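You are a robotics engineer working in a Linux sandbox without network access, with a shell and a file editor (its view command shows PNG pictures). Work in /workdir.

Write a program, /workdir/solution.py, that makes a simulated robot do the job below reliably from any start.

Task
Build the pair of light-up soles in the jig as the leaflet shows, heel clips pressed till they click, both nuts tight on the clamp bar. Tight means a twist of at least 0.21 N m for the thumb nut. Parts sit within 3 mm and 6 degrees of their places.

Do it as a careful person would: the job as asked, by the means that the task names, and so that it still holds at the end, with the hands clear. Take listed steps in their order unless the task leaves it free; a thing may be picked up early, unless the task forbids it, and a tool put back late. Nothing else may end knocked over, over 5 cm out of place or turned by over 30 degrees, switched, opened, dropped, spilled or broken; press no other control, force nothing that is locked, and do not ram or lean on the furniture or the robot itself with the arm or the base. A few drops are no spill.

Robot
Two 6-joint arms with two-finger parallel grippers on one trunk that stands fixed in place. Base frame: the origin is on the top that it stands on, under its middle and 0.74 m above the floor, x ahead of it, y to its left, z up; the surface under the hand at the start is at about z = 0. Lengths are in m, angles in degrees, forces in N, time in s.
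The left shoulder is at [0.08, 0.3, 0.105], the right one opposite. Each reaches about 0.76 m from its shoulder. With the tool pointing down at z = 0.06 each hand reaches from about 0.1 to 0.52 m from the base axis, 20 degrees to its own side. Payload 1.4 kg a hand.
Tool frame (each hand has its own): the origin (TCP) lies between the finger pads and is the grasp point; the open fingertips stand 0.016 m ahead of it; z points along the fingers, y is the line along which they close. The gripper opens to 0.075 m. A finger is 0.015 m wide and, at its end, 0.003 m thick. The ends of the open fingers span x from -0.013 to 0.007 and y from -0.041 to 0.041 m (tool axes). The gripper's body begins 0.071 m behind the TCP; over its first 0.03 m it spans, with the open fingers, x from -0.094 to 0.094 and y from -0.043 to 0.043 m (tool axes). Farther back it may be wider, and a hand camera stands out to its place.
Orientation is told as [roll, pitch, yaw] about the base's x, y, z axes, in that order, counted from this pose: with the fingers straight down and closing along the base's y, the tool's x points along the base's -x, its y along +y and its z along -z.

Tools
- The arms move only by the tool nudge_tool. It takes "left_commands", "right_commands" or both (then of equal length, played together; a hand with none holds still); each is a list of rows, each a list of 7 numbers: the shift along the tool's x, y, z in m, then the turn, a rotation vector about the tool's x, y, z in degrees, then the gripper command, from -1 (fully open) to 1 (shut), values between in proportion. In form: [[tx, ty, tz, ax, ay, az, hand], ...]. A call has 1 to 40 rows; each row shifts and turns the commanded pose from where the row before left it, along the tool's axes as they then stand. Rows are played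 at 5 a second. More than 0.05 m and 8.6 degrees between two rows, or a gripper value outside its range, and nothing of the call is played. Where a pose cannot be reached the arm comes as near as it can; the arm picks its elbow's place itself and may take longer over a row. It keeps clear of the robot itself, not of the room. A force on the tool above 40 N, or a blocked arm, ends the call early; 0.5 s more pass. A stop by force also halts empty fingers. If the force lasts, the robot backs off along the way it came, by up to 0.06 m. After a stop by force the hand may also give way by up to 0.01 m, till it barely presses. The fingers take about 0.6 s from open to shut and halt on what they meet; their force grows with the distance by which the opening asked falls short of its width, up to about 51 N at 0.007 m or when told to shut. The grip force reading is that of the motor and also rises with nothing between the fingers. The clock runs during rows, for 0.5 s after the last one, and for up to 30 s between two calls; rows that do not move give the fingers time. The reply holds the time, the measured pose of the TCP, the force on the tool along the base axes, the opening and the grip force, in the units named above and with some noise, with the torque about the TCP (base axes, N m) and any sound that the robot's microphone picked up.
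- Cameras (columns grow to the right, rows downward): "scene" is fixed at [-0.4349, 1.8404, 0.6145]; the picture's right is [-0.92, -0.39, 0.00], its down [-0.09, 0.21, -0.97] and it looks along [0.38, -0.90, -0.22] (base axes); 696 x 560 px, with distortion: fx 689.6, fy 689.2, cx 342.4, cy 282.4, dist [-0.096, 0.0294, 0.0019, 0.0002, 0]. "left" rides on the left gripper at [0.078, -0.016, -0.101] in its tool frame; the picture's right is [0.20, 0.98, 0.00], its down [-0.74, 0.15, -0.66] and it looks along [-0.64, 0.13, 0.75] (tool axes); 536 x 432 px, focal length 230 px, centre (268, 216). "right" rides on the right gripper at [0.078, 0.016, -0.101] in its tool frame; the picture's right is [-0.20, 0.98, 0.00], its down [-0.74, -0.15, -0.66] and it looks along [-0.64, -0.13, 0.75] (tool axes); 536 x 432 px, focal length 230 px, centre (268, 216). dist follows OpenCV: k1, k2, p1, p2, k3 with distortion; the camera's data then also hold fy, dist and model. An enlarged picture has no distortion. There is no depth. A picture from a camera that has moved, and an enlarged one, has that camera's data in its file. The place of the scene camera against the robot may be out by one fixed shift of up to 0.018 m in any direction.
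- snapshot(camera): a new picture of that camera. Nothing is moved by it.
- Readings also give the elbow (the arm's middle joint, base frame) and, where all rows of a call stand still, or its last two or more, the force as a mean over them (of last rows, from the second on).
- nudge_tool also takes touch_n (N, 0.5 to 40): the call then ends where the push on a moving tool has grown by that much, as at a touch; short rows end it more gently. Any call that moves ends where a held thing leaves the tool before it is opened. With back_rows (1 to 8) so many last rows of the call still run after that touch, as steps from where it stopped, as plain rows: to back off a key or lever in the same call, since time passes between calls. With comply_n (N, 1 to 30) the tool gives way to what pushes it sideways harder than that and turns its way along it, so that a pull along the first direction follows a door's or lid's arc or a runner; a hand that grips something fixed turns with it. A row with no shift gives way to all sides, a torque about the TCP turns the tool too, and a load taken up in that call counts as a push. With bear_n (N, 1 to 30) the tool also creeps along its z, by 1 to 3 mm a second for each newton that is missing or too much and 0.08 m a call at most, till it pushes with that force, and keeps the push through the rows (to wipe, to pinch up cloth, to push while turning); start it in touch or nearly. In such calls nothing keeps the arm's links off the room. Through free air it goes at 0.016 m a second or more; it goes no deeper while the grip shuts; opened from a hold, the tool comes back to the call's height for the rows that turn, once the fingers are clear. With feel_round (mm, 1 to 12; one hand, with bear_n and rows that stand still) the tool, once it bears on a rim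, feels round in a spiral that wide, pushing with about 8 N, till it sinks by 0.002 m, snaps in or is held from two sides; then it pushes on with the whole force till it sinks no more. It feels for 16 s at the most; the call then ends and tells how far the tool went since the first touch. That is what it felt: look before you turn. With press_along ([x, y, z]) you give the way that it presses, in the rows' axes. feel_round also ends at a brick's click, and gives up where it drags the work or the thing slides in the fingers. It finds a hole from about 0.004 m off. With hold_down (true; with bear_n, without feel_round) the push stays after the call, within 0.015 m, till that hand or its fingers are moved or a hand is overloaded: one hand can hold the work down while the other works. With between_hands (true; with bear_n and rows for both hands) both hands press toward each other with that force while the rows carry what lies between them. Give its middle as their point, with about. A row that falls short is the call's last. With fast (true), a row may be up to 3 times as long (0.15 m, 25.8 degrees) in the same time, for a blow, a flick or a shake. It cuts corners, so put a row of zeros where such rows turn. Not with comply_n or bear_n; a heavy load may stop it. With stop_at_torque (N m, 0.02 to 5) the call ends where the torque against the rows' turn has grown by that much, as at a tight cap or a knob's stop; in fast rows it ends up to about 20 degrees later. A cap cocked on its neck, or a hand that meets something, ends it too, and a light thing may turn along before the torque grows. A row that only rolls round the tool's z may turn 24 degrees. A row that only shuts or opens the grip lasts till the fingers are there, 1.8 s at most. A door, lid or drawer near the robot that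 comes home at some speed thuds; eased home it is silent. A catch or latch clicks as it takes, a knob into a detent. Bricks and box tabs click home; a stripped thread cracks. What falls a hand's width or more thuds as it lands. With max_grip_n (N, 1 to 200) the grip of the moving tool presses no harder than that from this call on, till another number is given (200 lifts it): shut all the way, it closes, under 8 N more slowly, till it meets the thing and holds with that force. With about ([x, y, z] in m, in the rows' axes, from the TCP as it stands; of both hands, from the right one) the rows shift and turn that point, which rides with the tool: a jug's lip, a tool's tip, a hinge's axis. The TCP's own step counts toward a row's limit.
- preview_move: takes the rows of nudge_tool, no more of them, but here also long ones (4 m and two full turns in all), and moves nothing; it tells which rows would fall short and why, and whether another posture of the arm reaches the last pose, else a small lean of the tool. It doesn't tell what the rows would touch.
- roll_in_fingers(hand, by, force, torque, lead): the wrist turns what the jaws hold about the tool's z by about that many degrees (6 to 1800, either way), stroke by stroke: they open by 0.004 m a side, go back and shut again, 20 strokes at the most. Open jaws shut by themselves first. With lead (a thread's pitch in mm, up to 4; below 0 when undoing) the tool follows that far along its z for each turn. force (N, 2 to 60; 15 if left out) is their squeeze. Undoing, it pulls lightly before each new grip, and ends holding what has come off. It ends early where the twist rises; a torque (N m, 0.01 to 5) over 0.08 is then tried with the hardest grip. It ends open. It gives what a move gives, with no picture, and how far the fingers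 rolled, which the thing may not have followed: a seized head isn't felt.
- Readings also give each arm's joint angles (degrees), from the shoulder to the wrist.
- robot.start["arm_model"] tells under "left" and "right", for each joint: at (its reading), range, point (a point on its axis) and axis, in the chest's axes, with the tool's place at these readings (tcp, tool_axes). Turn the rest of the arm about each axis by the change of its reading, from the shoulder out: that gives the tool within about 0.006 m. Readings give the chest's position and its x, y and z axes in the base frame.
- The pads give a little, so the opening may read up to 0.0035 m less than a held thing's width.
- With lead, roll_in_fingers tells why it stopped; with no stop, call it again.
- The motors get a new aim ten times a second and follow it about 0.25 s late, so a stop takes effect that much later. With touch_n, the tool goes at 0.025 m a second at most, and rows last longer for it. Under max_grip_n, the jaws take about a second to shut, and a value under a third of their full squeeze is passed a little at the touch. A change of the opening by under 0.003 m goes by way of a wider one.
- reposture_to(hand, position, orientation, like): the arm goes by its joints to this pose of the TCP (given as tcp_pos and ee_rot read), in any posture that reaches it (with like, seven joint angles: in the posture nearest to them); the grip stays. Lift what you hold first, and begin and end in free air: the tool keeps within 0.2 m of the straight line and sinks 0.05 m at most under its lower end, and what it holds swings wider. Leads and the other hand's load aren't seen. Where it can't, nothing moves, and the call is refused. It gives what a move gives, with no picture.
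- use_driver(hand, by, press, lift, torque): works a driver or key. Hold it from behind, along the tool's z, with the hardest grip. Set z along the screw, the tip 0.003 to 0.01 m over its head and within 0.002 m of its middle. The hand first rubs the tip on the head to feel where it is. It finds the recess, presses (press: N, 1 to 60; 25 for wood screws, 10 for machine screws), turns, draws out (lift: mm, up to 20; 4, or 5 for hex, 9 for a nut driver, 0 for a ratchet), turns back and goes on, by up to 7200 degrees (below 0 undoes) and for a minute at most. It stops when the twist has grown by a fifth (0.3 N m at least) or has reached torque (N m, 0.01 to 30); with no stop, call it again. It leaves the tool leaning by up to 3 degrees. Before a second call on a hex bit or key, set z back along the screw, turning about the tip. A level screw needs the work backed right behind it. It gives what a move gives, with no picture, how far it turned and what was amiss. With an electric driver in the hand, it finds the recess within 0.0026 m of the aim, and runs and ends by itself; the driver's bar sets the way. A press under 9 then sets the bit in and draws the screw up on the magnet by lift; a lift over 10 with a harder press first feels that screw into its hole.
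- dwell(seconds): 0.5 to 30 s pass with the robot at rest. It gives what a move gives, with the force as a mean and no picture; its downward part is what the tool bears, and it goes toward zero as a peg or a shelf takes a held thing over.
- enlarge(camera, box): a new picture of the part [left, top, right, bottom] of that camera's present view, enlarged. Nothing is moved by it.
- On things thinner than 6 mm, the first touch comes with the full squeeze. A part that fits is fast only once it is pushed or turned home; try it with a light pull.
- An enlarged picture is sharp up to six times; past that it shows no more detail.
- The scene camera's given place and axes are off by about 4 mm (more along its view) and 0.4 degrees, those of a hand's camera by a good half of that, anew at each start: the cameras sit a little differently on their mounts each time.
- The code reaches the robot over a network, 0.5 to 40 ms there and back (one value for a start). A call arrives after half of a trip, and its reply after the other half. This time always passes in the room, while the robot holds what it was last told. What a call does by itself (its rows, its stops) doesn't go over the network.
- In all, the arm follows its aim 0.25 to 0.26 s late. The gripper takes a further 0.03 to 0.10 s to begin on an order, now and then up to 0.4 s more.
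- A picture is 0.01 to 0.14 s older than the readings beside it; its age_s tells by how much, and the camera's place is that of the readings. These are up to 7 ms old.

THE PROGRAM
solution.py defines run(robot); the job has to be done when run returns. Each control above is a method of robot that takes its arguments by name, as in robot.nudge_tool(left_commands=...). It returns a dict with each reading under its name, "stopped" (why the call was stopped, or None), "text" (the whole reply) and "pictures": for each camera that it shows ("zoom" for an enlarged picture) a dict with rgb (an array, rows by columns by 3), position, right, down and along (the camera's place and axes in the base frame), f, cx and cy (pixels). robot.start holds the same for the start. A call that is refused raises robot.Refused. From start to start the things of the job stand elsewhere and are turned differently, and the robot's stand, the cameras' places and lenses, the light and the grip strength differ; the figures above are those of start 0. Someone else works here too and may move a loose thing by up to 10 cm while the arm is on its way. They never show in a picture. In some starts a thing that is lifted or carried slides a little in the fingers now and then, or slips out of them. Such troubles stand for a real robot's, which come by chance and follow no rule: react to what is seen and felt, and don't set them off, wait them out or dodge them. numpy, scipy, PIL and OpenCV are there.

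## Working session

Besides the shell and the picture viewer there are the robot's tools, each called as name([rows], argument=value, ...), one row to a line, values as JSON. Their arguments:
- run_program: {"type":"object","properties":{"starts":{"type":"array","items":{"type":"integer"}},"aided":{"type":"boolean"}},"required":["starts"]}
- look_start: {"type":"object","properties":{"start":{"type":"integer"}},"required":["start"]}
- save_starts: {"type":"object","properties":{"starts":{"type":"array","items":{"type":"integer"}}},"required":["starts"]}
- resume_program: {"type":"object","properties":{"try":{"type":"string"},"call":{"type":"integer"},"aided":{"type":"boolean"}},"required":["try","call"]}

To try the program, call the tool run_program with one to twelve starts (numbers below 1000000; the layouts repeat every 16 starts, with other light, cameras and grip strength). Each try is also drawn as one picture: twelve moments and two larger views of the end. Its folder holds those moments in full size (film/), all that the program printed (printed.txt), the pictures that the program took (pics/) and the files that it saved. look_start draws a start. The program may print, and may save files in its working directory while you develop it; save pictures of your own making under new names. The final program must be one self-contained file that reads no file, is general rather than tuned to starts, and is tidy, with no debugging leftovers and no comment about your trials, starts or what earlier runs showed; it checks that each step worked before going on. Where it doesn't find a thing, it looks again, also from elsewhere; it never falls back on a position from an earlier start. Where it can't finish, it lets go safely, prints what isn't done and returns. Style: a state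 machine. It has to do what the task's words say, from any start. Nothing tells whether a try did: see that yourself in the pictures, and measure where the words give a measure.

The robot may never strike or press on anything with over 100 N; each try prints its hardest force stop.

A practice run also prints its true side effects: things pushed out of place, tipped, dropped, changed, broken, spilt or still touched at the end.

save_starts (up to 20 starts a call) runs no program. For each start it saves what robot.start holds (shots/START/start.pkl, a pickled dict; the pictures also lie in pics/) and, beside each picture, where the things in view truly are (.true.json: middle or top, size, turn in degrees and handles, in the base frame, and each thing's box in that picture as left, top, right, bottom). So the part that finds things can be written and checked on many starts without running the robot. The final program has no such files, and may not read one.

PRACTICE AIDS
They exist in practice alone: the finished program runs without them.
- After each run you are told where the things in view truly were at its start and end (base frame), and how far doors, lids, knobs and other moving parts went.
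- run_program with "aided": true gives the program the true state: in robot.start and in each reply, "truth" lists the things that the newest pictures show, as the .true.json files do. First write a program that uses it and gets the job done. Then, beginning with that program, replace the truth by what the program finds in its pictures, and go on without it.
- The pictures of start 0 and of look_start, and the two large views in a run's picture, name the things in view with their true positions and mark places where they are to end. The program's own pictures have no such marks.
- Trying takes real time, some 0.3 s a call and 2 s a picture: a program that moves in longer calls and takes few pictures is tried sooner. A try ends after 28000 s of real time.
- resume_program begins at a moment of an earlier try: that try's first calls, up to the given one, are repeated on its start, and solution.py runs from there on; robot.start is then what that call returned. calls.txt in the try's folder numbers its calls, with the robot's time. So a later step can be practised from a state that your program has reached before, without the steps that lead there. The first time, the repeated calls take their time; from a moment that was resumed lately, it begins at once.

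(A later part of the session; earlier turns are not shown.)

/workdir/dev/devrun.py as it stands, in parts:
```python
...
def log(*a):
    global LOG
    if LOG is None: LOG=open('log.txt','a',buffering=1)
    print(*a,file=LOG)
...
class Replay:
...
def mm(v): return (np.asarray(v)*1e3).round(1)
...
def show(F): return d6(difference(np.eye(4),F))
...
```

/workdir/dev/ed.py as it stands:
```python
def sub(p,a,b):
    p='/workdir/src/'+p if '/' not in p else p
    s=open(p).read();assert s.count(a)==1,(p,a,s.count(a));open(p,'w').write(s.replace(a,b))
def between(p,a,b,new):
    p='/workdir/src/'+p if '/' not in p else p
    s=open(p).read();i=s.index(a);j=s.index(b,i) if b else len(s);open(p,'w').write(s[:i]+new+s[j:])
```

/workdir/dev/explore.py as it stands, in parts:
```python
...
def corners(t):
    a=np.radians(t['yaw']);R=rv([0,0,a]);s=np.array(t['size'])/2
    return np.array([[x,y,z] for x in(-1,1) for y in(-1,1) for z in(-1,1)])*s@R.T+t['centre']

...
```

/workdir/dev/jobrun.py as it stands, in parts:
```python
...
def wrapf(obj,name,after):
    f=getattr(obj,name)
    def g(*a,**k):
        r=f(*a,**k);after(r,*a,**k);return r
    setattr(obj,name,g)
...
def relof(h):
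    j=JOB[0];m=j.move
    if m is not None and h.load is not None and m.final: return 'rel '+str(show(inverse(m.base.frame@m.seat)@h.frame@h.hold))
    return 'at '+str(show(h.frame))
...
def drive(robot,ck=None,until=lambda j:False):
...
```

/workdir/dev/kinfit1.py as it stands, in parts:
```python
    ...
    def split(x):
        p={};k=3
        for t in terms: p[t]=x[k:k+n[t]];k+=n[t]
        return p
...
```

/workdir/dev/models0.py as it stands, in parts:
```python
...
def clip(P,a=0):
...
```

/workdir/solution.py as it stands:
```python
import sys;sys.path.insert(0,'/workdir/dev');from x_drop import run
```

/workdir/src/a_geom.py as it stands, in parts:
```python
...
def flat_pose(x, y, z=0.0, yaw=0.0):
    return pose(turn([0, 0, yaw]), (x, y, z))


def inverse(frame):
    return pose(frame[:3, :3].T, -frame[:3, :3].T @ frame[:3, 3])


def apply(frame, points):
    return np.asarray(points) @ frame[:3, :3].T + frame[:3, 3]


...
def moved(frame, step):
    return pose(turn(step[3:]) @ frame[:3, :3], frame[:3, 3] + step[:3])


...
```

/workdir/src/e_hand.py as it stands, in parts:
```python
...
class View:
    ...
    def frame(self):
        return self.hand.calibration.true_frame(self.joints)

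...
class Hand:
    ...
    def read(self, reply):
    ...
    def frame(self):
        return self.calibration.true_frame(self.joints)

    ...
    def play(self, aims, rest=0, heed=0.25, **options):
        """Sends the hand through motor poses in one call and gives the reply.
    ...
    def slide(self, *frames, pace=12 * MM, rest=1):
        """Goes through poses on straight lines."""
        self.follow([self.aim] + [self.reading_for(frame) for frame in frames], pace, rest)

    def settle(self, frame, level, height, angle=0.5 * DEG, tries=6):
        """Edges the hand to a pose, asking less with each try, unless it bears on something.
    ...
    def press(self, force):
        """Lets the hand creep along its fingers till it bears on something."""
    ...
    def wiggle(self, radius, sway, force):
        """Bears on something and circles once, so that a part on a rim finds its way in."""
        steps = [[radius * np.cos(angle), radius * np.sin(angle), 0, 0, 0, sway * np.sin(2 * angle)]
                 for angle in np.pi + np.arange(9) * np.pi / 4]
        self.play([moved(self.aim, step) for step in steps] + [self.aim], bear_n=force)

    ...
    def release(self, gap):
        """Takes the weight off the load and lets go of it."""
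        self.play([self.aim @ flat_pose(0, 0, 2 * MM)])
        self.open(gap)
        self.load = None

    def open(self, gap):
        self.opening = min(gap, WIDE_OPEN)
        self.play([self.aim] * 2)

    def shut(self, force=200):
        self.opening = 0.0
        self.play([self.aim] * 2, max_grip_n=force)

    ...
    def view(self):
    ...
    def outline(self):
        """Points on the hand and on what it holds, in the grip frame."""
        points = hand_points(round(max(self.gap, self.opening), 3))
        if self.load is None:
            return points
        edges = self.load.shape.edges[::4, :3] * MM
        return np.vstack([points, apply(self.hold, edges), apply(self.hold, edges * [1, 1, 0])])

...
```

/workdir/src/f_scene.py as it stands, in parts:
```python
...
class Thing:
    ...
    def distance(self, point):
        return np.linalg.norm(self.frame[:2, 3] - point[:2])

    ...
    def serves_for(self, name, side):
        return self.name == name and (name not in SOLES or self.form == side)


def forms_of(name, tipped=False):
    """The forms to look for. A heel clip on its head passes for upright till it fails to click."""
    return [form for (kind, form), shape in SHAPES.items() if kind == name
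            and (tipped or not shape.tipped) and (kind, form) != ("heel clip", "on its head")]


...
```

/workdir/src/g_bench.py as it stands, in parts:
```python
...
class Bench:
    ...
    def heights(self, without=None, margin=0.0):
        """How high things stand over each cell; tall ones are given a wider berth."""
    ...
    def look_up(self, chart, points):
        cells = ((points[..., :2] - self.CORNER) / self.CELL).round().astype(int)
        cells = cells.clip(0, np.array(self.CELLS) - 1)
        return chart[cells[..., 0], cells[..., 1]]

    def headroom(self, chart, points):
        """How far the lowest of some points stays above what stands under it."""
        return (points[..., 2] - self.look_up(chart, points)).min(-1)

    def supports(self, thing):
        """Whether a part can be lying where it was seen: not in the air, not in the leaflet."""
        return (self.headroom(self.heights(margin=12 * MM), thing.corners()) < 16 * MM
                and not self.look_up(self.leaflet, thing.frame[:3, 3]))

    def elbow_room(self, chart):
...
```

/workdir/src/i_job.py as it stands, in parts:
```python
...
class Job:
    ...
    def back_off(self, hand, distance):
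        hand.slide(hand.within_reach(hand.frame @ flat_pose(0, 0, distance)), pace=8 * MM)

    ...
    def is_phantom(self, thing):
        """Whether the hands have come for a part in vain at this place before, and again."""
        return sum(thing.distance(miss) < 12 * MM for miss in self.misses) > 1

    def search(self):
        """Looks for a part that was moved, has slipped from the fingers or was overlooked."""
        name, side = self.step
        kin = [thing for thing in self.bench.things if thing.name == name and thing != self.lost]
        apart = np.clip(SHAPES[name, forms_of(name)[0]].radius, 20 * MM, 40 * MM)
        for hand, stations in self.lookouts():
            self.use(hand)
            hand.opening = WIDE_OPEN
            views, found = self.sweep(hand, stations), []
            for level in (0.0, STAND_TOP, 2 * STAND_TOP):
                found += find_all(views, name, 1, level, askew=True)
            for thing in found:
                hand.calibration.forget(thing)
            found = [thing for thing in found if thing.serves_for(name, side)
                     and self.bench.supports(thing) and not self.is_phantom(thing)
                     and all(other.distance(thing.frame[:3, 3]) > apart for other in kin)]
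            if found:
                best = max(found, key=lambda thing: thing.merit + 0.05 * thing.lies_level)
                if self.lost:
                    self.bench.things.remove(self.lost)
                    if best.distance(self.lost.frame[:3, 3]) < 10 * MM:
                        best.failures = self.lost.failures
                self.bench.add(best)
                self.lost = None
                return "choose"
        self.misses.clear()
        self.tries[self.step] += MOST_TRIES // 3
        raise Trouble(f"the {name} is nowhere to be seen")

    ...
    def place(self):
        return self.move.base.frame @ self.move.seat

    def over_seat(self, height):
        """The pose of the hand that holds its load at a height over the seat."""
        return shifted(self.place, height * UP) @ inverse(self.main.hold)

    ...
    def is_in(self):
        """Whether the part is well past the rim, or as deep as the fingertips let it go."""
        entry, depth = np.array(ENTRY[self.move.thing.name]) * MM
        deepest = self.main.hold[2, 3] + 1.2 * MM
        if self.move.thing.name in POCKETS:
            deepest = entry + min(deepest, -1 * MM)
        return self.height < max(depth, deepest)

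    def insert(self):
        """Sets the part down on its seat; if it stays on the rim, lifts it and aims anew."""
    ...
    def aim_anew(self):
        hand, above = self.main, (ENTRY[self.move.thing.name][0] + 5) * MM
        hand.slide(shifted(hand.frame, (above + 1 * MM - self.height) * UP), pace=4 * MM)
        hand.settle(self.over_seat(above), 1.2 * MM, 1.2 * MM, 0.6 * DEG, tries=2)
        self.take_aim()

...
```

```bash
cd /workdir; sed -n 140,222p src/f_scene.py; grep -A5 "INJ ('outsole', -1)" runs/043_start131/log.txt runs/043_start132/log.txt | cut -c1-200; cat dev/v_tr.py; sed -n 1,200p dev/devrun.py; ls -la runs/043_start131/trace.pkl
```

```text
            if askew and fit.support < 0.94 and not thing.shape.tipped:
                tilted, seen = measure_askew(view, thing)
                if (tilted.support > max(fit.support + 0.04, 0.85)
                        and is_above_bench(view, thing, seen)):
                    sightings.append((thing, tilted, seen))
    best = max((sighting for sighting in sightings if is_genuine(view, sighting[0], sighting[2])),
               key=credit, default=None)
    return best if best and credit(best) > 0.7 else None


def rim_of(pixels):
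    """The pixels that lie just around a patch."""
    return (pixels[:, None] + 2 * np.array([(1, 1), (1, -1), (-1, 1), (-1, -1)])).reshape(-1, 2)


def candidates(view, name, level, askew):
    """Where a kind of thing may lie in a view: distance, middle and direction of its length."""
    picture, camera, shape = view.pictures[0], view.camera, SHAPES[name, forms_of(name)[0]]
    height = level + shape.height * 0.7
    for pixels, around in blobs(picture, shape.colour):
        points = on_plane(picture, camera, pixels[::1 + len(pixels) // 3000], height)[:, :2]
        centre, size, angle = cv2.minAreaRect(points.astype(np.float32))
        distance = np.linalg.norm(centre - camera[:2, 3])
        fits = (0.6 if askew else 1.1) < max(size) / shape.radius < 2.4 + 20 * MM / shape.radius
        whole, large = picture.shows(rim_of(pixels), 1).all(), shape.radius > 50 * MM
        if distance < 0.42 and fits and (askew or around >= 0.25) and (whole or large):
            slender = large and max(size) > 1.7 * min(size) and name != "jig"
            axis = (angle + 90 * (size[1] > size[0])) * DEG if slender else None
            yield distance + 0.2 * (not whole), np.array(centre), axis


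def find_all(views, name, repeats, level, askew=False, least=0.7):
    """The things of a kind that some views show, each measured in the best few of them.

    With `askew` they may also lie tilted or tipped over, and on other things than the bench.
    """
    shape, things, tried = SHAPES[name, forms_of(name)[0]], [], []
    near = min(shape.radius + 10 * MM, 35 * MM)
    ranked = [(*found, view) for view in views for found in candidates(view, name, level, askew)]
    for _, centre, axis, view in sorted(ranked, key=lambda candidate: candidate[0]):
        tries = [found for place, found in tried if np.linalg.norm(place - centre) < near]
        if sum(tries) >= repeats or len(tries) >= repeats + 3:
            continue
        sighting = recognise(view, name, centre, max(10 * MM, shape.radius / 2), level, askew,
                             axis=axis)
        tried.append((centre, bool(sighting) and sighting[1].support > least))
        if tried[-1][1]:
            thing, fit, seen = sighting
            thing.frame = view.frame @ seen
            known = next((other for other in things
                          if other.distance(thing.frame[:3, 3]) < near), None)
            if known is None:
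                take_in(view, thing, fit, seen)
                things.append(thing)
            elif known.matches(thing):
                view.hand.calibration.learn(view.joints, seen, fit.spread, level, known)
                known.merit = max(known.merit, fit.support)
            elif fit.support > known.merit:
                take_in(view, thing, fit, seen)
                things[things.index(known)] = thing
    return things


def take_stock(views):
    """All the things that one hand's views show; the hand learns its own errors from them.

    It learns the gross ones first, and only from parts that it sees beyond doubt.
    """
    calibration = views[0].hand.calibration
    for name in SIGHTINGS:
        if not calibration.landmarks:
            find_all(views, name, 1, STAND_TOP * (name == "insole"), least=0.9)
    for landmark in list(calibration.landmarks):
        calibration.forget(landmark)
    things = [thing for name, repeats in SIGHTINGS.items()
              for thing in find_all(views, name, repeats, STAND_TOP * (name == "insole"))]
    for thing in things:
        if thing.lies_level:
            thing.frame = calibration.place(thing, thing.frame[2, 3])
    for landmark in list(calibration.landmarks):
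        if landmark.name != "jig":
            calibration.forget(landmark)
    return things
runs/043_start131/log.txt:   INJ ('outsole', -1) row 11 at [ 285.94 -171.65   93.24   -0.36    0.49   -0.22] gap 0.2
runs/043_start131/log.txt-!! fit: injected drop ('outsole', -1)
runs/043_start131/log.txt-== recover ('outsole', -1) [152] t=227 
runs/043_start131/log.txt-== choose ('outsole', -1) [154] t=231 
runs/043_start131/log.txt-== search ('outsole', -1) [154] t=231 
runs/043_start131/log.txt-!! search: the outsole is nowhere to be seen
--
runs/043_start132/log.txt:   INJ ('outsole', -1) row 11 at [ 297.54 -164.94   89.63   -0.33    0.19   -0.02] gap 0.1
runs/043_start132/log.txt-!! fit: injected drop ('outsole', -1)
runs/043_start132/log.txt-== recover ('outsole', -1) [165] t=230 
runs/043_start132/log.txt-== choose ('outsole', -1) [167] t=234 
runs/043_start132/log.txt-== search ('outsole', -1) [167] t=234 
runs/043_start132/log.txt-!! search: the outsole is nowhere to be seen
"""v_tr.py RUN cols scale n n n: pictures of a run's trace"""
import sys;sys.path.insert(0,'/workdir/dev')
from devrun import *
from devrun import _unpack
tr=trace(sys.argv[1]);ims=[];labs=[]
for n in map(int,sys.argv[4:]):
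    for k,p in _unpack(tr[n][2])['pictures'].items(): ims.append(p['rgb']);labs.append(f'{n} {k}')
mont(ims,'/workdir/tmp/a.png',int(sys.argv[2]),float(sys.argv[3]),labs)
"""dev harness: counts calls, logs to file, checkpoints"""
import sys,os,pickle,time,gzip
sys.path.insert(0,'/workdir/dev')
import base
from base import *
LOG=None
def log(*a):
    global LOG
    if LOG is None: LOG=open('log.txt','a',buffering=1)
    print(*a,file=LOG)
def _pack(r):
    r=dict(r)
    if r.get('pictures'): r['pictures']={k:dict(v,rgb=cv2.imencode('.png',np.asarray(v['rgb'],'u1'),[cv2.IMWRITE_PNG_COMPRESSION,1])[1]) for k,v in r['pictures'].items()}
    return r
def _unpack(r):
    r=dict(r)
    if r.get('pictures'): r['pictures']={k:dict(v,rgb=cv2.imdecode(v['rgb'],1)) for k,v in r['pictures'].items()}
    return r
class Counting:
    def __init__(s,robot,n=0):
        s.r=robot;s.n=n;s.start=robot.start;s.truth=None;s.Refused=robot.Refused;s.t=0
        s.f=None if isinstance(robot,Replay) else open('trace.pkl','wb')
        if s.f: pickle.dump((n,'start',{},_pack(robot.start)),s.f)
    def __getattr__(s,k):
        f=getattr(s.r,k)
        def call(**kw):
            r=f(**kw);s.n+=1;s.t=r.get('time_s',s.t)
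            if s.f: pickle.dump((s.n,k,kw,_pack(r)),s.f);s.f.flush()
            if r.get('truth') is not None: s.truth=r['truth']
            return r
        return call
def trace(run):
    out={}
    with open(f'/workdir/runs/{run}/trace.pkl','rb') as f:
        while True:
            try: e=pickle.load(f)
            except Exception: return out
            out[e[0]]=e[1:]
class EndOfTrace(BaseException): pass
class Replay:
    class Refused(Exception): pass
    def __init__(s,run,n=None,stop=10**9):
        s.tr=trace(run);s.n=min(s.tr) if n is None else n;s.start=_unpack(s.tr[s.n][2]);s.stop=stop
    def __getattr__(s,k):
        if k.startswith('__'): raise AttributeError(k)
        def call(**kw):
            s.n+=1
            if s.n not in s.tr or s.tr[s.n][0]!=k or s.n>s.stop: raise EndOfTrace(f'{s.n} wanted {k}')
            return _unpack(s.tr[s.n][2])
        return call
def save(robot,obj,name):
    class P(pickle.Pickler):
        def persistent_id(s,o):
            if o is robot: return 'robot'
            if isinstance(o,Shape):
                for k,v in SHAPES.items():
                    if v is o: return k
            if isinstance(o,np.ndarray) and o.ndim==3 and o.shape[2]==3 and o.shape[0]>300: return 'none'
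    with gzip.open(f'ck_{name}.pkl','wb',1) as f:
        pickle.dump(robot.n,f);P(f).dump(obj)

def restore(robot,path):
    with (gzip.open if open(path,'rb').read(2)==b'\x1f\x8b' else open)(path,'rb') as f:
        r=Counting(robot,pickle.load(f))
        class U(pickle.Unpickler):
            def persistent_load(s,k): return r if k=='robot' else None if k=='none' else SHAPES[tuple(k)]
        j=U(f).load()
        def fix(t):
            if t is not None and 'side' in t.__dict__: t.form=t.__dict__.pop('side')
        if getattr(j,'bench',None):
            for t in j.bench.things+[j.lost]: fix(t)
            for t in j.bench.things:
                if 'slices' not in t.shape.__dict__: t.shape=jig_shape(()if len(j.built)>1 else (-1,) if j.built else (1,-1))
        return r,j
def mm(v): return (np.asarray(v)*1e3).round(1)
def d6(d): return np.r_[d[:3]*1e3,d[3:]/DEG].round(2)
def show(F): return d6(difference(np.eye(4),F))
def savepic(name,im):
    from PIL import Image
    Image.fromarray(im.clip(0,255).astype('u1')).save(name+'.png')
-rw-r--r-- 1 agent agent 77648753 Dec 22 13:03 runs/043_start131/trace.pkl
```

```bash
cd /workdir/dev; grep -n 'snapshot' ../runs/043_start131/calls.txt | sed -n '50,64p' | cut -c1-60 | tr '\n' ';'; python3 v_tr.py 043_start131 3 1 156 158 160 162 164 172
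```

```text
104:104 129.6 s snapshot;106:106 131.7 s snapshot;108:108 133.9 s snapshot;113:113 157.0 s snapshot;121:121 169.1 s snapshot;124:124 171.3 s snapshot;134:134 182.3 s snapshot;137:137 184.9 s snapshot;141:141 198.3 s snapshot;144:144 215.4 s snapshot;156:156 233.2 s snapshot;158:158 237.1 s snapshot;160:160 239.5 s snapshot;162:162 245.8 s snapshot;164:164 248.6 s snapshot;
```

View /workdir/tmp/a.png

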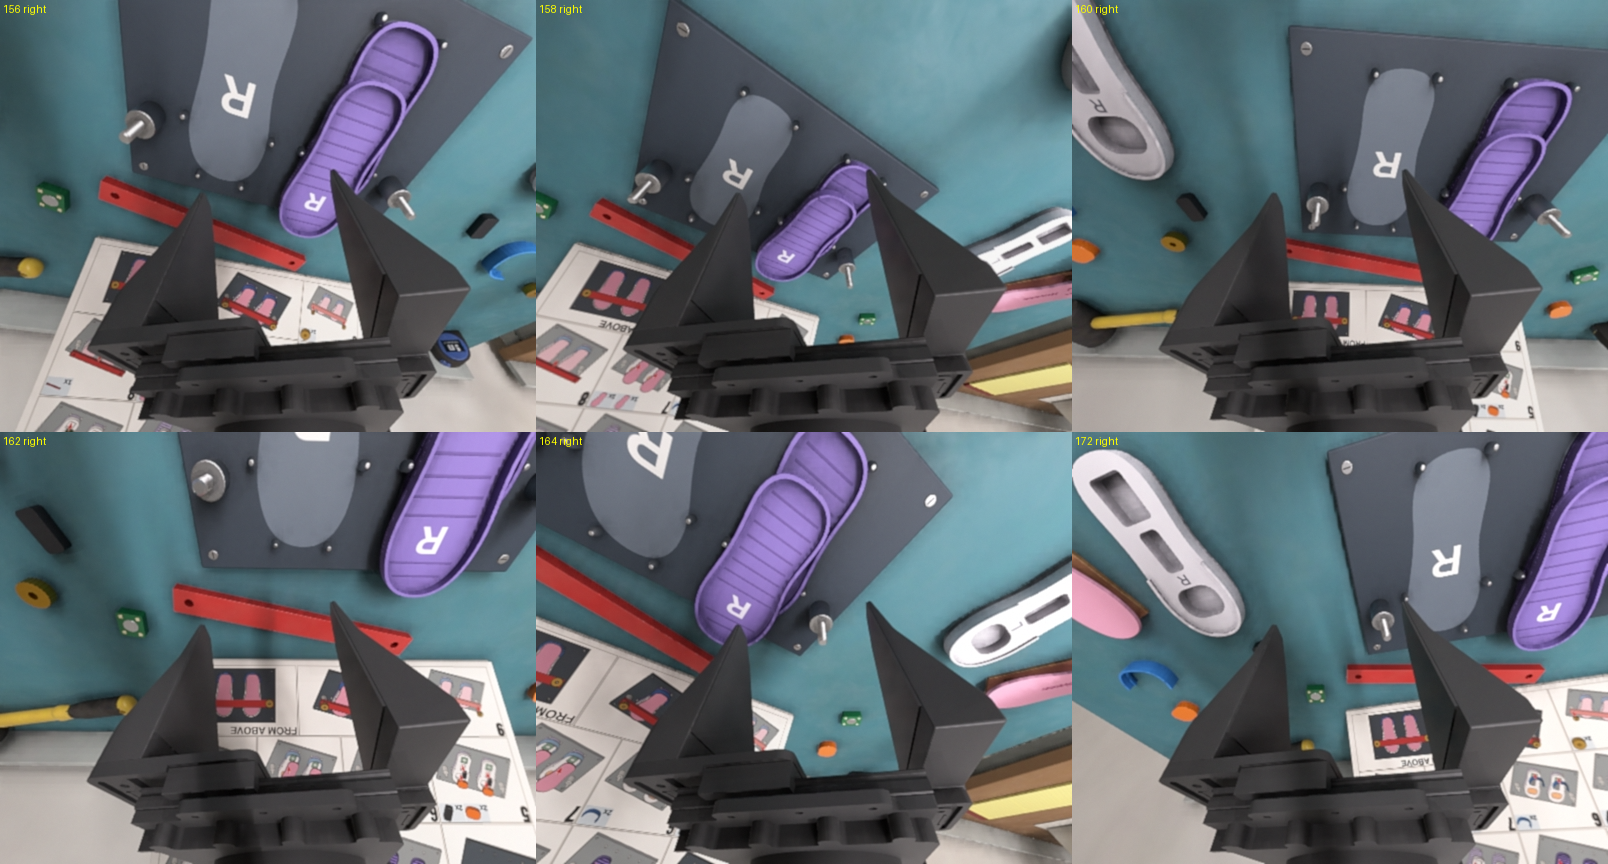

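```bash
cd /workdir; cat > tmp/w1.py <<'E'
import sys;sys.path.insert(0,'/workdir/dev')
from jobrun import *
run,ck=sys.argv[1:3]
def p_rec(r,view,name,centre,leeway,level,askew,forms=None,axis=None):
    print('   rec',mm(centre),mm(level),None if axis is None else round(axis/DEG),'->',None if r is None else (r[0].form,round(r[1].support,2),show(view.frame@r[2])))
wrapf(base,'recognise',p_rec)
wrapf(base,'find_all',lambda r,views,name,rep,level,**k:print('find_all',len(views),mm(level),[(t.form,round(t.merit,2),show(t.frame)) for t in r]))
os.makedirs('/workdir/tmp/off',exist_ok=True);os.chdir('/workdir/tmp/off')
n=int(ck.split('_')[0])
try: j=drive(Replay(run,n,n+int(sys.argv[3])),f'{run}/ck_{ck}.pkl',until=lambda j:j.state=='approach');m=j.move;print(j.state,m.hand.name,m.final,show(m.thing.frame),show(m.grasp.frame),m.gap,m.slack)
except EndOfTrace as e: print('end',e)
E
python3 tmp/w1.py 043_start131 154_search 10; python3 tmp/w1.py 043_start132 167_search 10
```

```text
find_all 1 0.0 []
   rec [289.9 -97.3] 18.0 174 -> None
find_all 1 18.0 []
   rec [ 282.7 -106.2] 36.0 174 -> None
find_all 1 36.0 []
   rec [278. -88.] 0.0 4 -> None
find_all 2 0.0 []
   rec [ 267.8 -102.2] 18.0 4 -> None
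   rec [ 290.3 -102.1] 18.0 3 -> (-1, np.float64(0.84), array([ 306.15, -101.12,   20.67,    0.83,   -0.96,   -0.95]))
find_all 2 18.0 [(-1, np.float64(0.84), array([ 306.15, -101.12,   20.67,    0.83,   -0.96,   -0.95]))]
   rec [ 257.7 -116.4] 36.0 4 -> None
   rec [ 275.1 -112.2] 36.0 3 -> None
find_all 2 36.0 []
   rec [340.  -88.2] 0.0 None -> None
find_all 2 0.0 []
   rec [290.3 -98.6] 18.0 177 -> None
   rec [ 335.3 -100.4] 18.0 None -> (-1, np.float64(0.99), array([ 305.12, -102.02,   21.88,    0.74,   -0.26,   -1.19]))
find_all 2 18.0 [(-1, np.float64(0.99), array([ 305.12, -102.02,   21.88,    0.74,   -0.26,   -1.19]))]
   rec [ 282.6 -100.2] 36.0 177 -> None
   rec [ 330.7 -112.5] 36.0 None -> (-1, np.float64(0.98), array([ 303.83, -105.29,   26.27,   -0.96,    1.35,    0.36]))
find_all 2 36.0 [(-1, np.float64(0.98), array([ 303.83, -105.29,   26.27,   -0.96,    1.35,    0.36]))]
end 165 wanted nudge_tool
   rec [304.8 -84.7] 0.0 175 -> None
find_all 1 0.0 []
   rec [298.  -93.1] 18.0 175 -> (-1, np.float64(0.98), array([305.44, -97.53,  22.88,   0.12,  -0.16,  -1.02]))
find_all 1 18.0 [(-1, np.float64(0.98), array([305.44, -97.53,  22.88,   0.12,  -0.16,  -1.02]))]
   rec [ 291.2 -101.5] 36.0 175 -> (1, np.float64(0.72), array([ 291.51, -102.59,   35.36,   -1.58,   -3.07,    0.19]))
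find_all 1 36.0 [(1, np.float64(0.72), array([ 291.51, -102.59,   35.36,   -1.58,   -3.07,    0.19]))]
   rec [288.  -83.4] 0.0 3 -> None
find_all 2 0.0 []
   rec [278.2 -97.2] 18.0 3 -> (1, np.float64(0.71), array([283.37, -95.36,  19.01,  -1.65,  -1.54,   1.69]))
find_all 2 18.0 [(1, np.float64(0.71), array([283.37, -95.36,  19.01,  -1.65,  -1.54,   1.69]))]
   rec [ 268.4 -111.1] 36.0 3 -> None
   rec [ 284.4 -107.3] 36.0 4 -> (-1, np.float64(0.73), array([ 293.41, -101.46,   30.67,   -3.38,   -1.2 ,   -1.54]))
find_all 2 36.0 [(-1, np.float64(0.73), array([ 293.41, -101.46,   30.67,   -3.38,   -1.2 ,   -1.54]))]
   rec [305.4 -91.9] 0.0 175 -> None
   rec [343.4 -84.7] 0.0 None -> (-1, np.float64(0.78), array([312.18, -89.12,   1.74,  -2.03,  -1.31,  -2.18]))
find_all 2 0.0 [(-1, np.float64(0.78), array([313.48, -86.99,   0.  ,   0.  ,   0.  ,  -1.17]))]
   rec [298.2 -93.4] 18.0 175 -> None
   rec [339.4 -96.3] 18.0 None -> (-1, np.float64(0.99), array([306.37, -97.98,  22.7 ,   0.4 ,  -0.2 ,  -1.44]))
find_all 2 18.0 [(-1, np.float64(0.99), array([306.37, -97.98,  22.7 ,   0.4 ,  -0.2 ,  -1.44]))]
   rec [291.1 -94.8] 36.0 175 -> (-1, np.float64(0.89), array([303.15, -97.91,  24.56,  -2.97,  -0.98,  -0.86]))
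   rec [ 335.4 -108. ] 36.0 None -> (-1, np.float64(0.98), array([ 305.4 , -100.76,   26.4 ,   -1.09,    1.06,   -0.09]))
find_all 2 36.0 [(-1, np.float64(0.98), array([303.15, -97.91,  24.56,  -2.97,  -0.98,  -0.86]))]
end 178 wanted nudge_tool
```

```bash
cd /workdir; python3 - <<'E'
import sys;sys.path.insert(0,'dev')
from ed import *
f='src/i_job.py'
sub(f,'''    def search(self):
        """Looks for a part that was moved, has slipped from the fingers or was overlooked."""
        name, side = self.step
        kin = [thing for thing in self.bench.things if thing.name == name and thing != self.lost]
        apart = np.clip(SHAPES[name, forms_of(name)[0]].radius, 20 * MM, 40 * MM)
''','''    def is_twin(self, thing):
        """Whether a sighting may be of the other part of a pair, whose place is known."""
        if thing.name in SOLES and thing.merit > 0.92:
            return False
        apart = np.clip(thing.shape.radius, 20 * MM, 40 * MM)
        return any(other.distance(thing.frame[:3, 3]) < apart for other in self.bench.things
                   if other.name == thing.name and other is not self.lost)

    def search(self):
        """Looks for a part that was moved, has slipped from the fingers or was overlooked."""
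        name, side = self.step
''')
sub(f,'''            found = [thing for thing in found if thing.serves_for(name, side)
                     and self.bench.supports(thing) and not self.is_phantom(thing)
                     and all(other.distance(thing.frame[:3, 3]) > apart for other in kin)]
''','''            found = [thing for thing in found
                     if thing.serves_for(name, side) and self.bench.supports(thing)
                     and not self.is_phantom(thing) and not self.is_twin(thing)]
''')
f='src/g_bench.py'
sub(f,'''        """Whether a part can be lying where it was seen: not in the air, not in the leaflet."""
        return (self.headroom(self.heights(margin=12 * MM), thing.corners()) < 16 * MM
                and not self.look_up(self.leaflet, thing.frame[:3, 3]))
''','''        """Whether a part can be lying where it was seen: not in the air, the jig or the leaflet."""
        x, y, z = apply(inverse(self.jig.frame), thing.frame[:3, 3]) / MM
        inset = cv2.pointPolygonTest(self.jig.shape.outline.astype(np.float32), (x, y), True)
        return (self.headroom(self.heights(margin=12 * MM), thing.corners()) < 16 * MM
                and (inset < 8 or z > 4) and not self.look_up(self.leaflet, thing.frame[:3, 3]))
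''')
E
python3 tmp/w1.py 043_start131 154_search 100 | tail -1; python3 tmp/w1.py 043_start132 167_search 100 | tail -1; cat tmp/off/log.txt | tail -3
L=runs/043_start135/log.txt; s=$(grep -n "^== approach ('clamp" $L | head -1 | cut -d: -f1); tail -n +$s $L | grep -v 'settled\|heed\|gauge jig\|== choose' | sed -E 's/ +/ /g' | cut -c1-150 | head -52
```

```text
approach right True [ 305.12 -102.02   21.88    0.74   -0.26   -1.19] [-18.    -1.06   3.     0.     0.     0.  ] 0.075 0.0
approach right True [305.44 -97.53  22.88   0.12  -0.16  -1.02] [-18.    -1.06   3.     0.     0.     0.  ] 0.075 0.0
== search ('outsole', -1) [167] t=0 
== choose ('outsole', -1) [169] t=236 
END approach ('outsole', -1) t=236 cpu=4
== approach ('clamp bar', 0) [945] t=1377 0 right final thing [ 427.3 -183.27 0. 0. 0. 91.87] grasp [-56. 0. 3. 0. 0. 0.] gap 45.9
 [948] spot n=1 sup 1.00 seen 0 step [ 0.9 -0.83 1.58 -0.19 -0.75 0.26] 
== grip ('clamp bar', 0) [948] t=1382 
 [953] r {'max_grip_n': 200} at [ 428.96 -238.66 2.5 0.22 0.2 91.83] F [ 0.2 -0.3 -0.3] T 0.03 gap 27.8 
== fit ('clamp bar', 0) [954] t=1391 
 INJ ('clamp bar', 0) row 4 at [ 352.68 -156.01 78.36 0.17 0.35 90.65] gap 0.0
!! fit: injected drop ('clamp bar', 0)
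== recover ('clamp bar', 0) [956] t=1394 
== search ('clamp bar', 0) [958] t=1397 
== approach ('clamp bar', 0) [960] t=1401 0 right final thing [ 410.01 -173.98 0. 0. 0. 92.25] grasp [-56. 0. 3. 0. 0. 0.] gap 35.9
 [963] spot n=1 sup 1.00 seen 0 step [-1.29 -0.16 -0.14 0.12 -0.01 -0.22] 
== grip ('clamp bar', 0) [963] t=1405 
 [971] r {'max_grip_n': 200} at [ 411.32 -231.48 2.09 0.01 0.14 92.02] F [0.7 0.2 0.4] T 0.01 gap 27.5 
== fit ('clamp bar', 0) [972] t=1418 
 [975] load n=1 sup 0.96 seen 0 step [ 0.49 0.22 0.57 -0.16 1.29 0.17] 
 -> rel [-0.99 1.1 45.84 0.69 2.01 0.27]
 [978] load n=1 sup 0.98 seen 0 step [-0.07 -0.14 -0.4 0.16 0.41 -0.15] 
 -> rel [-0.36 0.56 27.7 0.45 1.18 0.15]
== insert ('clamp bar', 0) [978] t=1423 
 [981] r {'bear_n': 4} rel [-0.12 -0.02 28.31 -0.37 -0.13 0.01] F [1.3 2.1 0.7] T -0.02 gap 27.5 
 [982] r {'bear_n': 4} rel [ 0.09 -0.09 27.41 -0.57 -0.14 -0.11] F [0.6 1.1 1.5] T 0.04 gap 27.5 
 [983] r {'bear_n': 4} rel [-0.11 -0.23 26.91 -0.67 -0.15 -0.11] F [0.9 0.6 1.9] T -0.03 gap 27.5 
 [984] r {'bear_n': 4} rel [ 0.19 -0.33 26.81 -0.67 -0.15 -0.01] F [0.3 0.1 4.2] T 0.02 gap 27.5 
 [985] r {'bear_n': 4} rel [ 0.32 -0.55 26.91 -0.77 -0.25 -0.12] F [-1.2 0.5 2.9] T 0.0 gap 27.5 
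 [986] r {'bear_n': 4} rel [ 0.22 -0.55 26.91 -0.77 -0.25 -0.12] F [-0.5 0.4 3.2] T 0.01 gap 27.5 
 [991] load n=1 sup 0.99 seen 0 step [-0.25 -0.06 -0.05 0.04 1.74 -0.32] 
 -> rel [-0.44 -0. 29.27 0.01 1.73 -0.16]
 [995] r {'bear_n': 4} rel [-0.79 0.13 28.34 -0.17 -0.05 0.21] F [0.4 1.7 1. ] T 0.01 gap 27.5 
 [996] r {'bear_n': 4} rel [-0.93 -0.03 27.36 -0.28 0.14 0.2 ] F [0.3 1.7 1.7] T 0.0 gap 27.5 
 [997] r {'bear_n': 4} rel [-0.83 -0.07 26.76 -0.38 0.14 0.2 ] F [1.4 0.9 1.9] T -0.01 gap 27.5 
 [998] r {'bear_n': 4} rel [-0.8 -0.16 26.35 -0.38 0.04 0.2 ] F [-0.2 1.5 3.8] T 0.02 gap 27.5 
 [999] r {'bear_n': 4} rel [-0.72 -0.68 24.78 -0.61 0.52 0.08] F [-1.3 1. 3. ] T -0.02 gap 27.5 
 [1000] r {'bear_n': 4} rel [-0.72 -0.58 24.78 -0.61 0.52 0.08] F [-0.7 1.2 3.2] T 0.05 gap 27.5 
 [1005] load n=1 sup 0.98 seen 0 step [-0.42 0.03 0.18 0.01 2. -0.19] 
 -> rel [ 0.22 -0.75 30.03 -0.1 1.74 -0.24]
 [1010] r {'bear_n': 4} rel [ 1.26 0.07 28.61 -0.2 0.05 0.04] F [-0.2 0.7 0.8] T 0.01 gap 27.5 
 [1011] r {'bear_n': 4} rel [ 1.37 0.02 27.81 -0.3 0.05 -0.07] F [0.3 0.8 1.4] T 0.0 gap 27.5 
 [1012] r {'bear_n': 4} rel [ 1.17 -0.26 26.91 -0.5 0.04 -0.1 ] F [0.9 1.2 2.5] T 0.0 gap 27.5 
 [1013] r {'bear_n': 4} rel [-0.88 -0.48 23.58 -0.64 1.02 -0. ] F [-0.7 0.7 1.8] T 0.04 gap 27.5 
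 [1014] r {'bear_n': 4} rel [-0.88 -0.48 23.58 -0.64 1.02 -0. ] F [0.5 0. 3.3] T 0.05 gap 27.5 
 [1019] load n=1 sup 0.94 seen 0 step [-0.34 -0.11 0. 0.03 2.49 -0.17] 
 -> rel [-0.23 0.13 29.08 0.13 2.35 -0.14]
 [1023] r {'bear_n': 4} rel [-0.37 0.98 27.63 -0.42 0.26 0.16] F [0. 0.9 2.2] T -0.01 gap 27.5 
 [1024] r {'bear_n': 4} rel [-0.36 -0.03 26.14 -0.9 0.23 0.08] F [-2. 1.1 2.3] T 0.01 gap 27.5 
 [1025] r {'bear_n': 4} rel [-0.75 -0.13 25.94 -0.9 0.23 -0.02] F [-0.3 0.3 3.4] T 0.06 gap 27.5 
 [1029] load n=1 sup 0.98 seen 0 step [-0.09 0.17 0.56 -0.16 1.06 0.15] 
 -> rel [ 0.03 1.39 29.84 0.03 0.79 0.32]
 [1032] r {'bear_n': 4} rel [-0.7 0.55 28.4 -0.32 0.18 0.05] F [ 0.2 -0.3 1.4] T -0.02 gap 27.5 
 [1033] r {'bear_n': 4} rel [-0.8 0.55 28.2 -0.32 0.18 0.05] F [1. 0.8 0.8] T -0.03 gap 27.5 
 [1034] r {'bear_n': 4} rel [-0.8 0.64 27.3 -0.32 0.18 0.05] F [0.1 0.3 1.9] T 0.01 gap 27.5 
 [1035] r {'bear_n': 4} rel [-0.8 0.69 26.9 -0.41 0.18 0.13] F [0.2 0.2 2.2] T 0.05 gap 27.5 
 [1036] r {'bear_n': 4} rel [-1.14 0.33 25.61 -0.52 0.37 0.01] F [-0.2 0.1 2. ] T -0.02 gap 27.5 
```

```bash
cd /workdir; python3 - <<'E'
import glob,re,numpy as np
for f in sorted(glob.glob('/workdir/runs/03[3-9]*/log.txt')+glob.glob('/workdir/runs/04*/log.txt')):
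    L=open(f).read().split('\n');on=False;steps=[];gz=[]
    for l in L:
        if l.startswith('== '):
            on='clamp bar' in l
            if on and l.startswith('== fit'): steps.append('|')
        if on and ' load n=' in l: steps.append('%.1f'%float(re.findall(r'step \[([^\]]*)\]',l)[0].split()[4]))
        if on and "200} at" in l: gz.append(re.findall(r'at \[([^\]]*)\]',l)[0].split()[2]+'/'+l.split('gap')[1].split()[0])
    if len(steps)>3: print(f[14:26],gz,' '.join(steps))
    elif steps: print(f[23:26],gz[-1],' '.join(steps[1:]),end='; ')
E
L=runs/043_start135/log.txt; s=$(grep -n "^== approach ('clamp" $L | tail -1 | cut -d: -f1); tail -n +$s $L | grep -v 'settled\|heed\|gauge jig\|== choose' | sed -E 's/ +/ /g' | cut -c1-150 | head -24
```

```text
033_start80/ ['2.63/27.5'] | 0.9 0.3 1.3
81/ 2.99/27.5 1.3 0.2; 033_start82/ ['2.16/27.4'] | 1.0 0.4 1.9 2.7
033_start83/ ['2.51/27.7'] | 0.9 0.1 1.2 0.9 0.5 0.8 1.1 6.3 1.1 0.9
84/ 2.57/27.8 1.3 0.5; 85/ 2.1/27.5 1.3 0.2; 86/ 2.26/27.6 0.6 0.2; 87/ 2.07/27.6 1.0 -0.1; 034_start88/ ['2.5/27.8'] | 0.9 0.2 2.5 1.2 5.1 5.0 0.6 0.8
034_start89/ ['1.09/27.6'] | 0.7 0.2 -1.3 1.3
034_start90/ ['3.35/27.6'] | 1.3 0.1 -2.3 1.5 1.4
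91/ 2.83/27.6 3.6 0.3; 92/ 2.25/27.3 0.4 0.2; 034_start94/ ['2.87/27.8', '44.21/27.4'] | -0.1 0.1 0.6 1.0 1.1 1.3 0.5 | -0.6 0.4
95/ 2.41/27.5 0.7 0.3; 97/ 2.63/27.5 0.6 0.5; 98/ 0.52/27.6 0.5 0.2; 037_start100 ['2.17/27.6'] | 1.3 0.3 -2.8 -2.3 -2.7
037_start101 ['2.91/27.4', '2.84/27.7'] | | 0.0 0.1 0.7 0.9
102 2.44/27.8 1.1 0.5; 103 2.48/27.7 0.4 0.5; 037_start104 ['2.51/27.6'] | 0.5 0.4 3.6 0.9 5.1 1.3 1.0
105 2.02/27.6 0.8 0.1; 037_start106 ['2.23/27.7'] | 0.9 0.3 1.1 1.1 0.8
107 1.28/27.6 -0.2 0.5; 038_start108 ['3.46/27.5'] | 0.2 0.3 0.6 0.8
038_start112 ['2.48/27.5'] | 0.4 0.3 0.8 0.7 0.8
038_start115 ['1.76/27.6'] | 0.6 0.0 0.3 1.2 0.5 0.4 2.3
109 2.11/27.6 1.0 0.1; 110 2.01/27.7 0.8 0.4; 039_start111 ['2.46/27.6'] | 0.6 0.3 1.1 2.0 1.0
039_start113 ['1.74/27.6', '2.34/27.7'] | | 1.1 0.1
114 2./27.8 0.5 0.3; 039_start116 ['2.37/27.4'] | 0.9 0.5 1.5 1.3 2.6 1.5 1.5 1.5
039_start117 ['1.75/27.5'] | 1.1 0.3 1.3 1.2 3.2
040_start119 ['3.01/27.7', '86.79/0.0', '70.95/27.5'] | 4.6 0.5 | -0.5 0.3
120 86.59/0.1 1.3 0.3; 041_start120 ['2.66/27.8', '86.42/0.2', '69.97/27.8'] | 1.0 0.5 | 0.5 0.1
042_start123 ['2.83/27.7'] | 0.9 0.3 1.1 5.3
042_start124 ['2.32/27.5'] | 1.4 0.1 1.3
042_start125 ['3.44/27.7'] | 0.1 0.2 2.1 0.3
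126 2.01/27.8 1.3 0.1; 042_start127 ['0.86/27.7'] | 1.1 0.8 1.2 1.3
128 2.03/27.8 0.6 0.4; 042_start129 ['4.12/27.7'] | 1.2 0.5 7.4
130 1.23/27.6 3.3 0.4; 133 1.92/27.4 0.3 0.4; 043_start134 ['3.19/27.6', '41.93/27.6', '1.83/27.4'] | | 1.2 0.4
043_start135 ['2.5/27.8', '2.09/27.5', '3.49/27.4', '3.38/27.7'] | | 1.3 0.4 1.7 2.0 2.5 1.1 2.2 0.7 1.3 1.1 1.3 0.9 | 1.3 0.2 1.7 3.8 3.4 2.9 1.3 0.9 0.8 0.4 0.7 0.3 | 1.3 0.1 1.6 7.1 2.7 3.3 1.6
043_start136 ['1.66/27.6', '2.46/27.5'] | | 1.0 -0.0 0.5 0.1
== approach ('clamp bar', 0) [1253] t=1785 0 right final thing [280.98 22.8 0. 0. 0. 0.12] grasp [-56. 0. 3. 0. 0. 0.] gap 35.9
 [1256] spot n=1 sup 0.98 seen 0 step [-3.44 -0.37 0.64 0.03 -0.57 0.21] 
== grip ('clamp bar', 0) [1256] t=1786 
 [1261] r {'max_grip_n': 200} at [221.07 22.22 3.38 -0.14 0.13 0.2 ] F [-0.1 0.2 0.3] T 0.0 gap 27.7 
== fit ('clamp bar', 0) [1262] t=1795 
 [1265] load n=1 sup 0.98 seen 0 step [ 0.97 0.23 0.54 -0.14 1.33 -0.64] 
 -> rel [ 2.02 0.99 45.33 0.8 1.73 -0.63]
 [1268] load n=1 sup 0.99 seen 0 step [-0. -0.01 -0.03 0.04 0.08 -0.01] 
 -> rel [-0.67 -0.06 28.7 0.52 0.5 -0.01]
== insert ('clamp bar', 0) [1268] t=1802 
 [1271] r {'bear_n': 4} rel [-0.11 -0.08 26.9 -0.17 0.27 -0.04] F [0.6 0.9 0.8] T -0.01 gap 27.7 
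 [1272] r {'bear_n': 4} rel [-0.21 -0.08 26.7 -0.17 0.27 -0.04] F [1. 0.7 2.7] T -0.04 gap 27.7 
 [1273] r {'bear_n': 4} rel [-0.51 0.13 24.93 -0.68 0.64 0.14] F [-0.9 1. 2.2] T -0.01 gap 27.7 
 [1274] r {'bear_n': 4} rel [-0.51 0.13 24.93 -0.68 0.64 0.14] F [-1.4 1.8 3.2] T 0.01 gap 27.7 
 [1279] load n=1 sup 0.99 seen 0 step [-0.23 -0.04 0.02 0.06 1.58 0.04] 
 -> rel [-0.69 1.01 28.69 0.4 1.63 0.1 ]
 [1286] r {'bear_n': 4} rel [ 1.57 1.16 26.61 -0.21 0.22 0.05] F [0.3 1.4 1. ] T 0.0 gap 27.7 
 [1287] r {'bear_n': 4} rel [ 1.53 1.2 25.42 -0.33 0.41 0.05] F [0.5 0.6 0.8] T 0.01 gap 27.7 
 [1288] r {'bear_n': 4} rel [ 1.46 1.1 24.32 -0.32 0.31 -0.05] F [ 0.5 -0.2 1.5] T -0.02 gap 27.7 
 [1289] r {'bear_n': 4} rel [ 1.56 1.35 22.42 -0.42 0.3 0.04] F [0. 0.5 1.7] T -0.02 gap 27.7 
 [1290] r {'bear_n': 4} rel [ 1.78 0.77 18.85 -0.84 0.68 -0.08] F [-2.7 0.3 1.8] T 0.01 gap 27.7 
 [1291] r {'bear_n': 4} rel [ 1.29 0.57 18.85 -0.84 0.68 -0.18] F [-0.8 1.5 2.2] T 0.01 gap 27.7 
 [1292] r {'bear_n': 6} rel [ 2.38 0.47 18.93 -1.21 0.27 -0.02] F [-0.7 -1. 3.4] T 0.02 gap 27.7 
 [1293] r {'bear_n': 6} rel [ 2.08 0.37 18.83 -1.21 0.27 -0.02] F [-1.1 0.3 4.8] T 0.03 gap 27.7 
```

```bash
cd /workdir; cat > dev/barst.py <<'E'
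import glob,re,numpy as np,sys
np.set_printoptions(precision=1,suppress=True,linewidth=200)
fin=[]
for f in sorted(sum([glob.glob(f'/workdir/runs/{p}*/log.txt') for p in sys.argv[1:]],[])):
    L=open(f).read().split('\n');on=False;pecks=[[]];hand='?'
    for l in L:
        if l.startswith('== '):
            on='clamp bar' in l and l.startswith('== insert')
        if on and '-> rel' in l: pecks.append([])
        if on and 'bear_n' in l and 'rel' in l:
            hand=l.split()[1];v=np.array(re.findall(r'rel \[([^\]]*)\]',l)[0].split(),float);F=np.array(re.findall(r'F \[([^\]]*)\]',l)[0].split(),float);pecks[-1].append(np.r_[v,F[2]])
    if pecks[0]:
        p=np.array(pecks[0]);q=[x for x in pecks if x][-1][-1];fin.append(q)
        print(f[23:26],hand,len(pecks),'first',p[0,[0,1,3,4]],'%.2f'%p[0,5],'z',p[:,2],'F',p[:3,6],' end',q[[0,1,2]],'%.2f'%q[5])
print(np.mean(fin,0).round(2).tolist(),np.std(fin,0).round(2).tolist())
E
python3 dev/barst.py 039 042 043; grep -n -A12 'def bar_shape\|"clamp bar"' src/c_models.py | head -30; sed -n 46,58p src/c_models.py
```

```text
109 r 1 first [-0.1  1.4  0.2  0. ] 0.23 z [19.6  8.5  0.  -0.5] F [-1.9 -1.5  0.1]  end [-0.   1.3 -0.5] 0.23
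110 r 1 first [ 0.2 -1.9 -0.4 -0.1] -0.31 z [19.1  7.5 -0.5 -0.9] F [-2.3 -2.1  0.9]  end [ 0.3 -2.3 -0.9] -0.41
111 r 4 first [ 0.2  0.3 -0.4  0.1] 0.04 z [27.1 27.2 27.2 27.2] F [2.3 0.1 1.9]  end [0.  3.  0.6] 0.02
113 l 1 first [ 0.1 -0.8 -0.3  0.3] -0.05 z [22.5 10.6  0.6 -0.5] F [-1.8 -2.3  0.2]  end [ 0.1 -1.  -0.5] -0.06
114 l 1 first [-0.2  1.2  0.3  0.1] -0.08 z [26.1 26.1  3.2 -0.3] F [ 1.7  4.  -2.6]  end [-0.3 -0.8 -0.3] 0.11
116 r 7 first [-0.4 -0.6 -0.1 -0.1] -0.02 z [26.3 26.2 26.5 26.4 26.4] F [1.1 2.3 1.1]  end [ 4.8  1.6 -1.4] -0.10
117 l 4 first [-1.   1.1  0.5  0.3] -0.01 z [27.4 26.6 26.6 26.7 26.7] F [1.1 1.4 2.2]  end [ 0.9 -1.6 -2.2] 0.14
123 l 3 first [-0.3  0.7  0.4  0.2] -0.18 z [26.4 25.9 25.8 25.8] F [0.7 2.6 2.4]  end [ 1.9  0.  -2.1] 0.05
124 r 2 first [-0.3 -0.3 -0.3  0.1] -0.01 z [26.5 26.4 26.4 26.3] F [0.1 3.1 3.4]  end [ 1.4 -0.2 -1.1] -0.26
125 r 3 first [ 0.5 -0.5 -0.4 -0.1] 0.01 z [26.3 26.3 23.3 23.1 23. ] F [1.8 2.4 1.8]  end [ 0.7  1.3 -0.6] -0.03
126 r 1 first [ 0.8 -0.4 -0.2 -0.1] -0.07 z [17.1  6.   0.5  0.2] F [-1.  -1.6  0.6]  end [ 0.5 -0.7  0.2] -0.18
127 r 3 first [ 0.   0.8 -0.3 -0.1] 0.20 z [26.9 26.8 27.1 27.1 27.1] F [1.1 2.5 1.2]  end [ 4.3 -0.6  1.6] -0.05
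128 r 1 first [ 0.5 -0.5 -0.4 -0.2] 0.18 z [21.1 19.1 17.2 14.8  4.4  0.9 -0.2 -0.3] F [ 0.4 -0.1  0.5]  end [-0.4 -1.9 -0.3] -0.21
129 l 2 first [ 0.1 -0.7 -0.4  0.1] -0.07 z [25.1 21.4 20.6 20.2 18.5 18.5 18.4 18.5] F [-0.1  1.7  0.8]  end [-1.5  0.5 -1.2] 0.10
130 l 1 first [ 1.1  1.   0.1 -0.2] 0.11 z [18.4  6.6 -0.5] F [-2.3 -3.5  2.2]  end [ 1.4  1.2 -0.5] 0.13
133 l 1 first [ 1.1  0.5  0.5 -0.5] 0.04 z [20.4  8.4  0.3 -0. ] F [-0.6 -2.2  0.9]  end [-0.1  0.6 -0. ] 0.17
134 l 1 first [-0.3  0.3  0.3  0. ] 0.03 z [19.4  8.   0.7] F [-2.  -2.4  2.1]  end [-1.3  0.8  0.7] 0.14
135 r 26 first [-0.1 -0.  -0.4 -0.1] 0.01 z [28.3 27.4 26.9 26.8 26.9 26.9] F [0.7 1.5 1.9]  end [ 1.4  2.6 -1.8] -0.51
136 r 3 first [-0.1 -0.4 -0.2  0.1] -0.02 z [26.8 26.7 27.1 27.1] F [1.  2.3 3.6]  end [ 2.3  0.3 -0.5] -0.07
[0.86, 0.23, -0.57, -0.07, 0.28, -0.04, 2.41] [1.6, 1.41, 0.94, 0.44, 0.57, 0.2, 1.19]
127:def bar_shape():
128-    bar = block_shape("red", rounded_box(276, 27.9, 0.5, steps=2), 11.6, 2.5)
129-    for end in (1, -1):
130-        bar.edge(circle(9.3, (end * STUD[1], 0))[::-1], 11.6)
131-    return bar
132-
133-
134-def nut_shape(with_underside=False):
135-    rim, boss = circle(29.1, steps=36), circle(16)
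136-    nut = Shape("brass", rim, 16, spacing=1.0, period=10 * DEG)
137-    nut.edge(rim, 16, SHINY)
138-    nut.edge(circle(8.5)[::-1], 16, SHINY)
139-    nut.edge(rim, 5.3, FOOT)
--
165:SHAPES = {("jig", 0): jig_shape(), ("heel clip", 0): clip_shape(), ("clamp bar", 0): bar_shape(),
166-          ("thumb nut", 0): nut_shape(), ("fingers", 0): fingers_shape()}
167-SHAPES.update({(name, 0): insert_shape(name, colour)
168-               for name, colour in zip(POCKETS, ("green", "black", "orange"))})
169-SHAPES.update({(name, side): build(side) for side in (1, -1) for name, build in
170-               (("outsole", outsole_shape), ("midsole", midsole_shape), ("insole", insole_shape))})
171-SHAPES.update({(name, form): Tipped(SHAPES[name, 0], yaw, 90, 55)
172-               for name in POCKETS for form, yaw in (("on its end", 0), ("on its side", 90))})
173-SHAPES.update({("light module", "on its head"): Tipped(SHAPES["light module", 0], 0, 180, 78, 180),
174-               ("heel clip", "on its back"): Tipped(clip_shape(True), 0, -90, 55),
175-               ("heel clip", "on its ends"): Tipped(clip_shape(True), 0, 90, 55),
176-               ("heel clip", "on its head"): Tipped(clip_shape(True), 180, 180, 78),
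177-               ("thumb nut", "on its rim"): Tipped(nut_shape(True), 0, 90, 70),
        stud = STUD * [1, side]
        jig.edge(circle(22.2, stud), POST_TOP - 0.3, LIGHT_PAINT)
        jig.solid((circle(22, stud), PLATE_TOP, POST_TOP - 0.3))
        jig.solid((circle(8, stud), POST_TOP, STUD_TOP))
    return jig


def outsole_shape(side):
    outline = mirrored(inset(SOLE, 0.15), side)
    hollow = inset(outline, 2.6)
    outsole = Shape("lilac", outline, 11)
    outsole.edge(outline, 11)
    outsole.edge(outline, 0, FOOT)
```

```bash
cd /workdir; cat > dev/x_bar.py <<'E'
"""tries ways of wiggling the bar onto its studs"""
from jobrun import *
def spiral(h,r0,r1,turns,sway,force,n=8):
    a=np.arange(turns*n+1)*2*np.pi/n;r=np.linspace(r0,r1,len(a))
    steps=[[q*MM*np.cos(t),q*MM*np.sin(t),0,0,0,sway*DEG*np.sin(1.5*t)] for q,t in zip(r,a)]
    h.play([moved(h.aim,s) for s in steps]+[h.aim],bear_n=force)
def run(robot):
    rng=np.random.default_rng(1);base.STEPS[:]=[('clamp bar',0)]
    def insert(j):
        h=j.main;entry=ENTRY['clamp bar'][0]*MM;k=0;res={}
        for n in range(30):
            goal=j.over_seat(entry+2*MM)@flat_pose(*rng.normal(size=2)*.5*MM)
            h.settle(goal,.4*MM,1.2*MM,.3*DEG);r0=relof(h)
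            v='ABC'[k%3];f=4 if v=='A' else 2
            h.press(f)
            if j.height<8*MM: v='direct';h.press(4)
            else:
                k+=1
                if v=='A': h.wiggle(3*MM,.7*DEG,4)
                if v=='B': spiral(h,2,5,2,.8,2)
                if v=='C': spiral(h,3,8,3,1.2,2)
                h.press(f)
                if j.height<20*MM and not j.is_in():
                    h.wiggle(3*MM,.7*DEG,6 if v=='A' else 3);h.press(6 if v=='A' else 3)
            ok=j.is_in();res.setdefault(v,[]).append(int(ok));log('RES',v,ok,r0,mm(j.height))
            if ok:
                load=h.load;g=j.place@j.move.grasp.frame;h.release(.042);h.slide(g);h.settle(g,.001,.001);h.shut();h.load=load;h.hold=inverse(h.frame)@j.place;h.hold[1,3]=0
            j.aim_anew()
        print(res);h.press(3);h.release(.04);j.back_off(h,.04);return None
    Job.insert=insert
    drive(robot)
E
echo "import sys;sys.path.insert(0,'/workdir/dev');from x_bar import run" > solution.py
```

```text
(no output)
```

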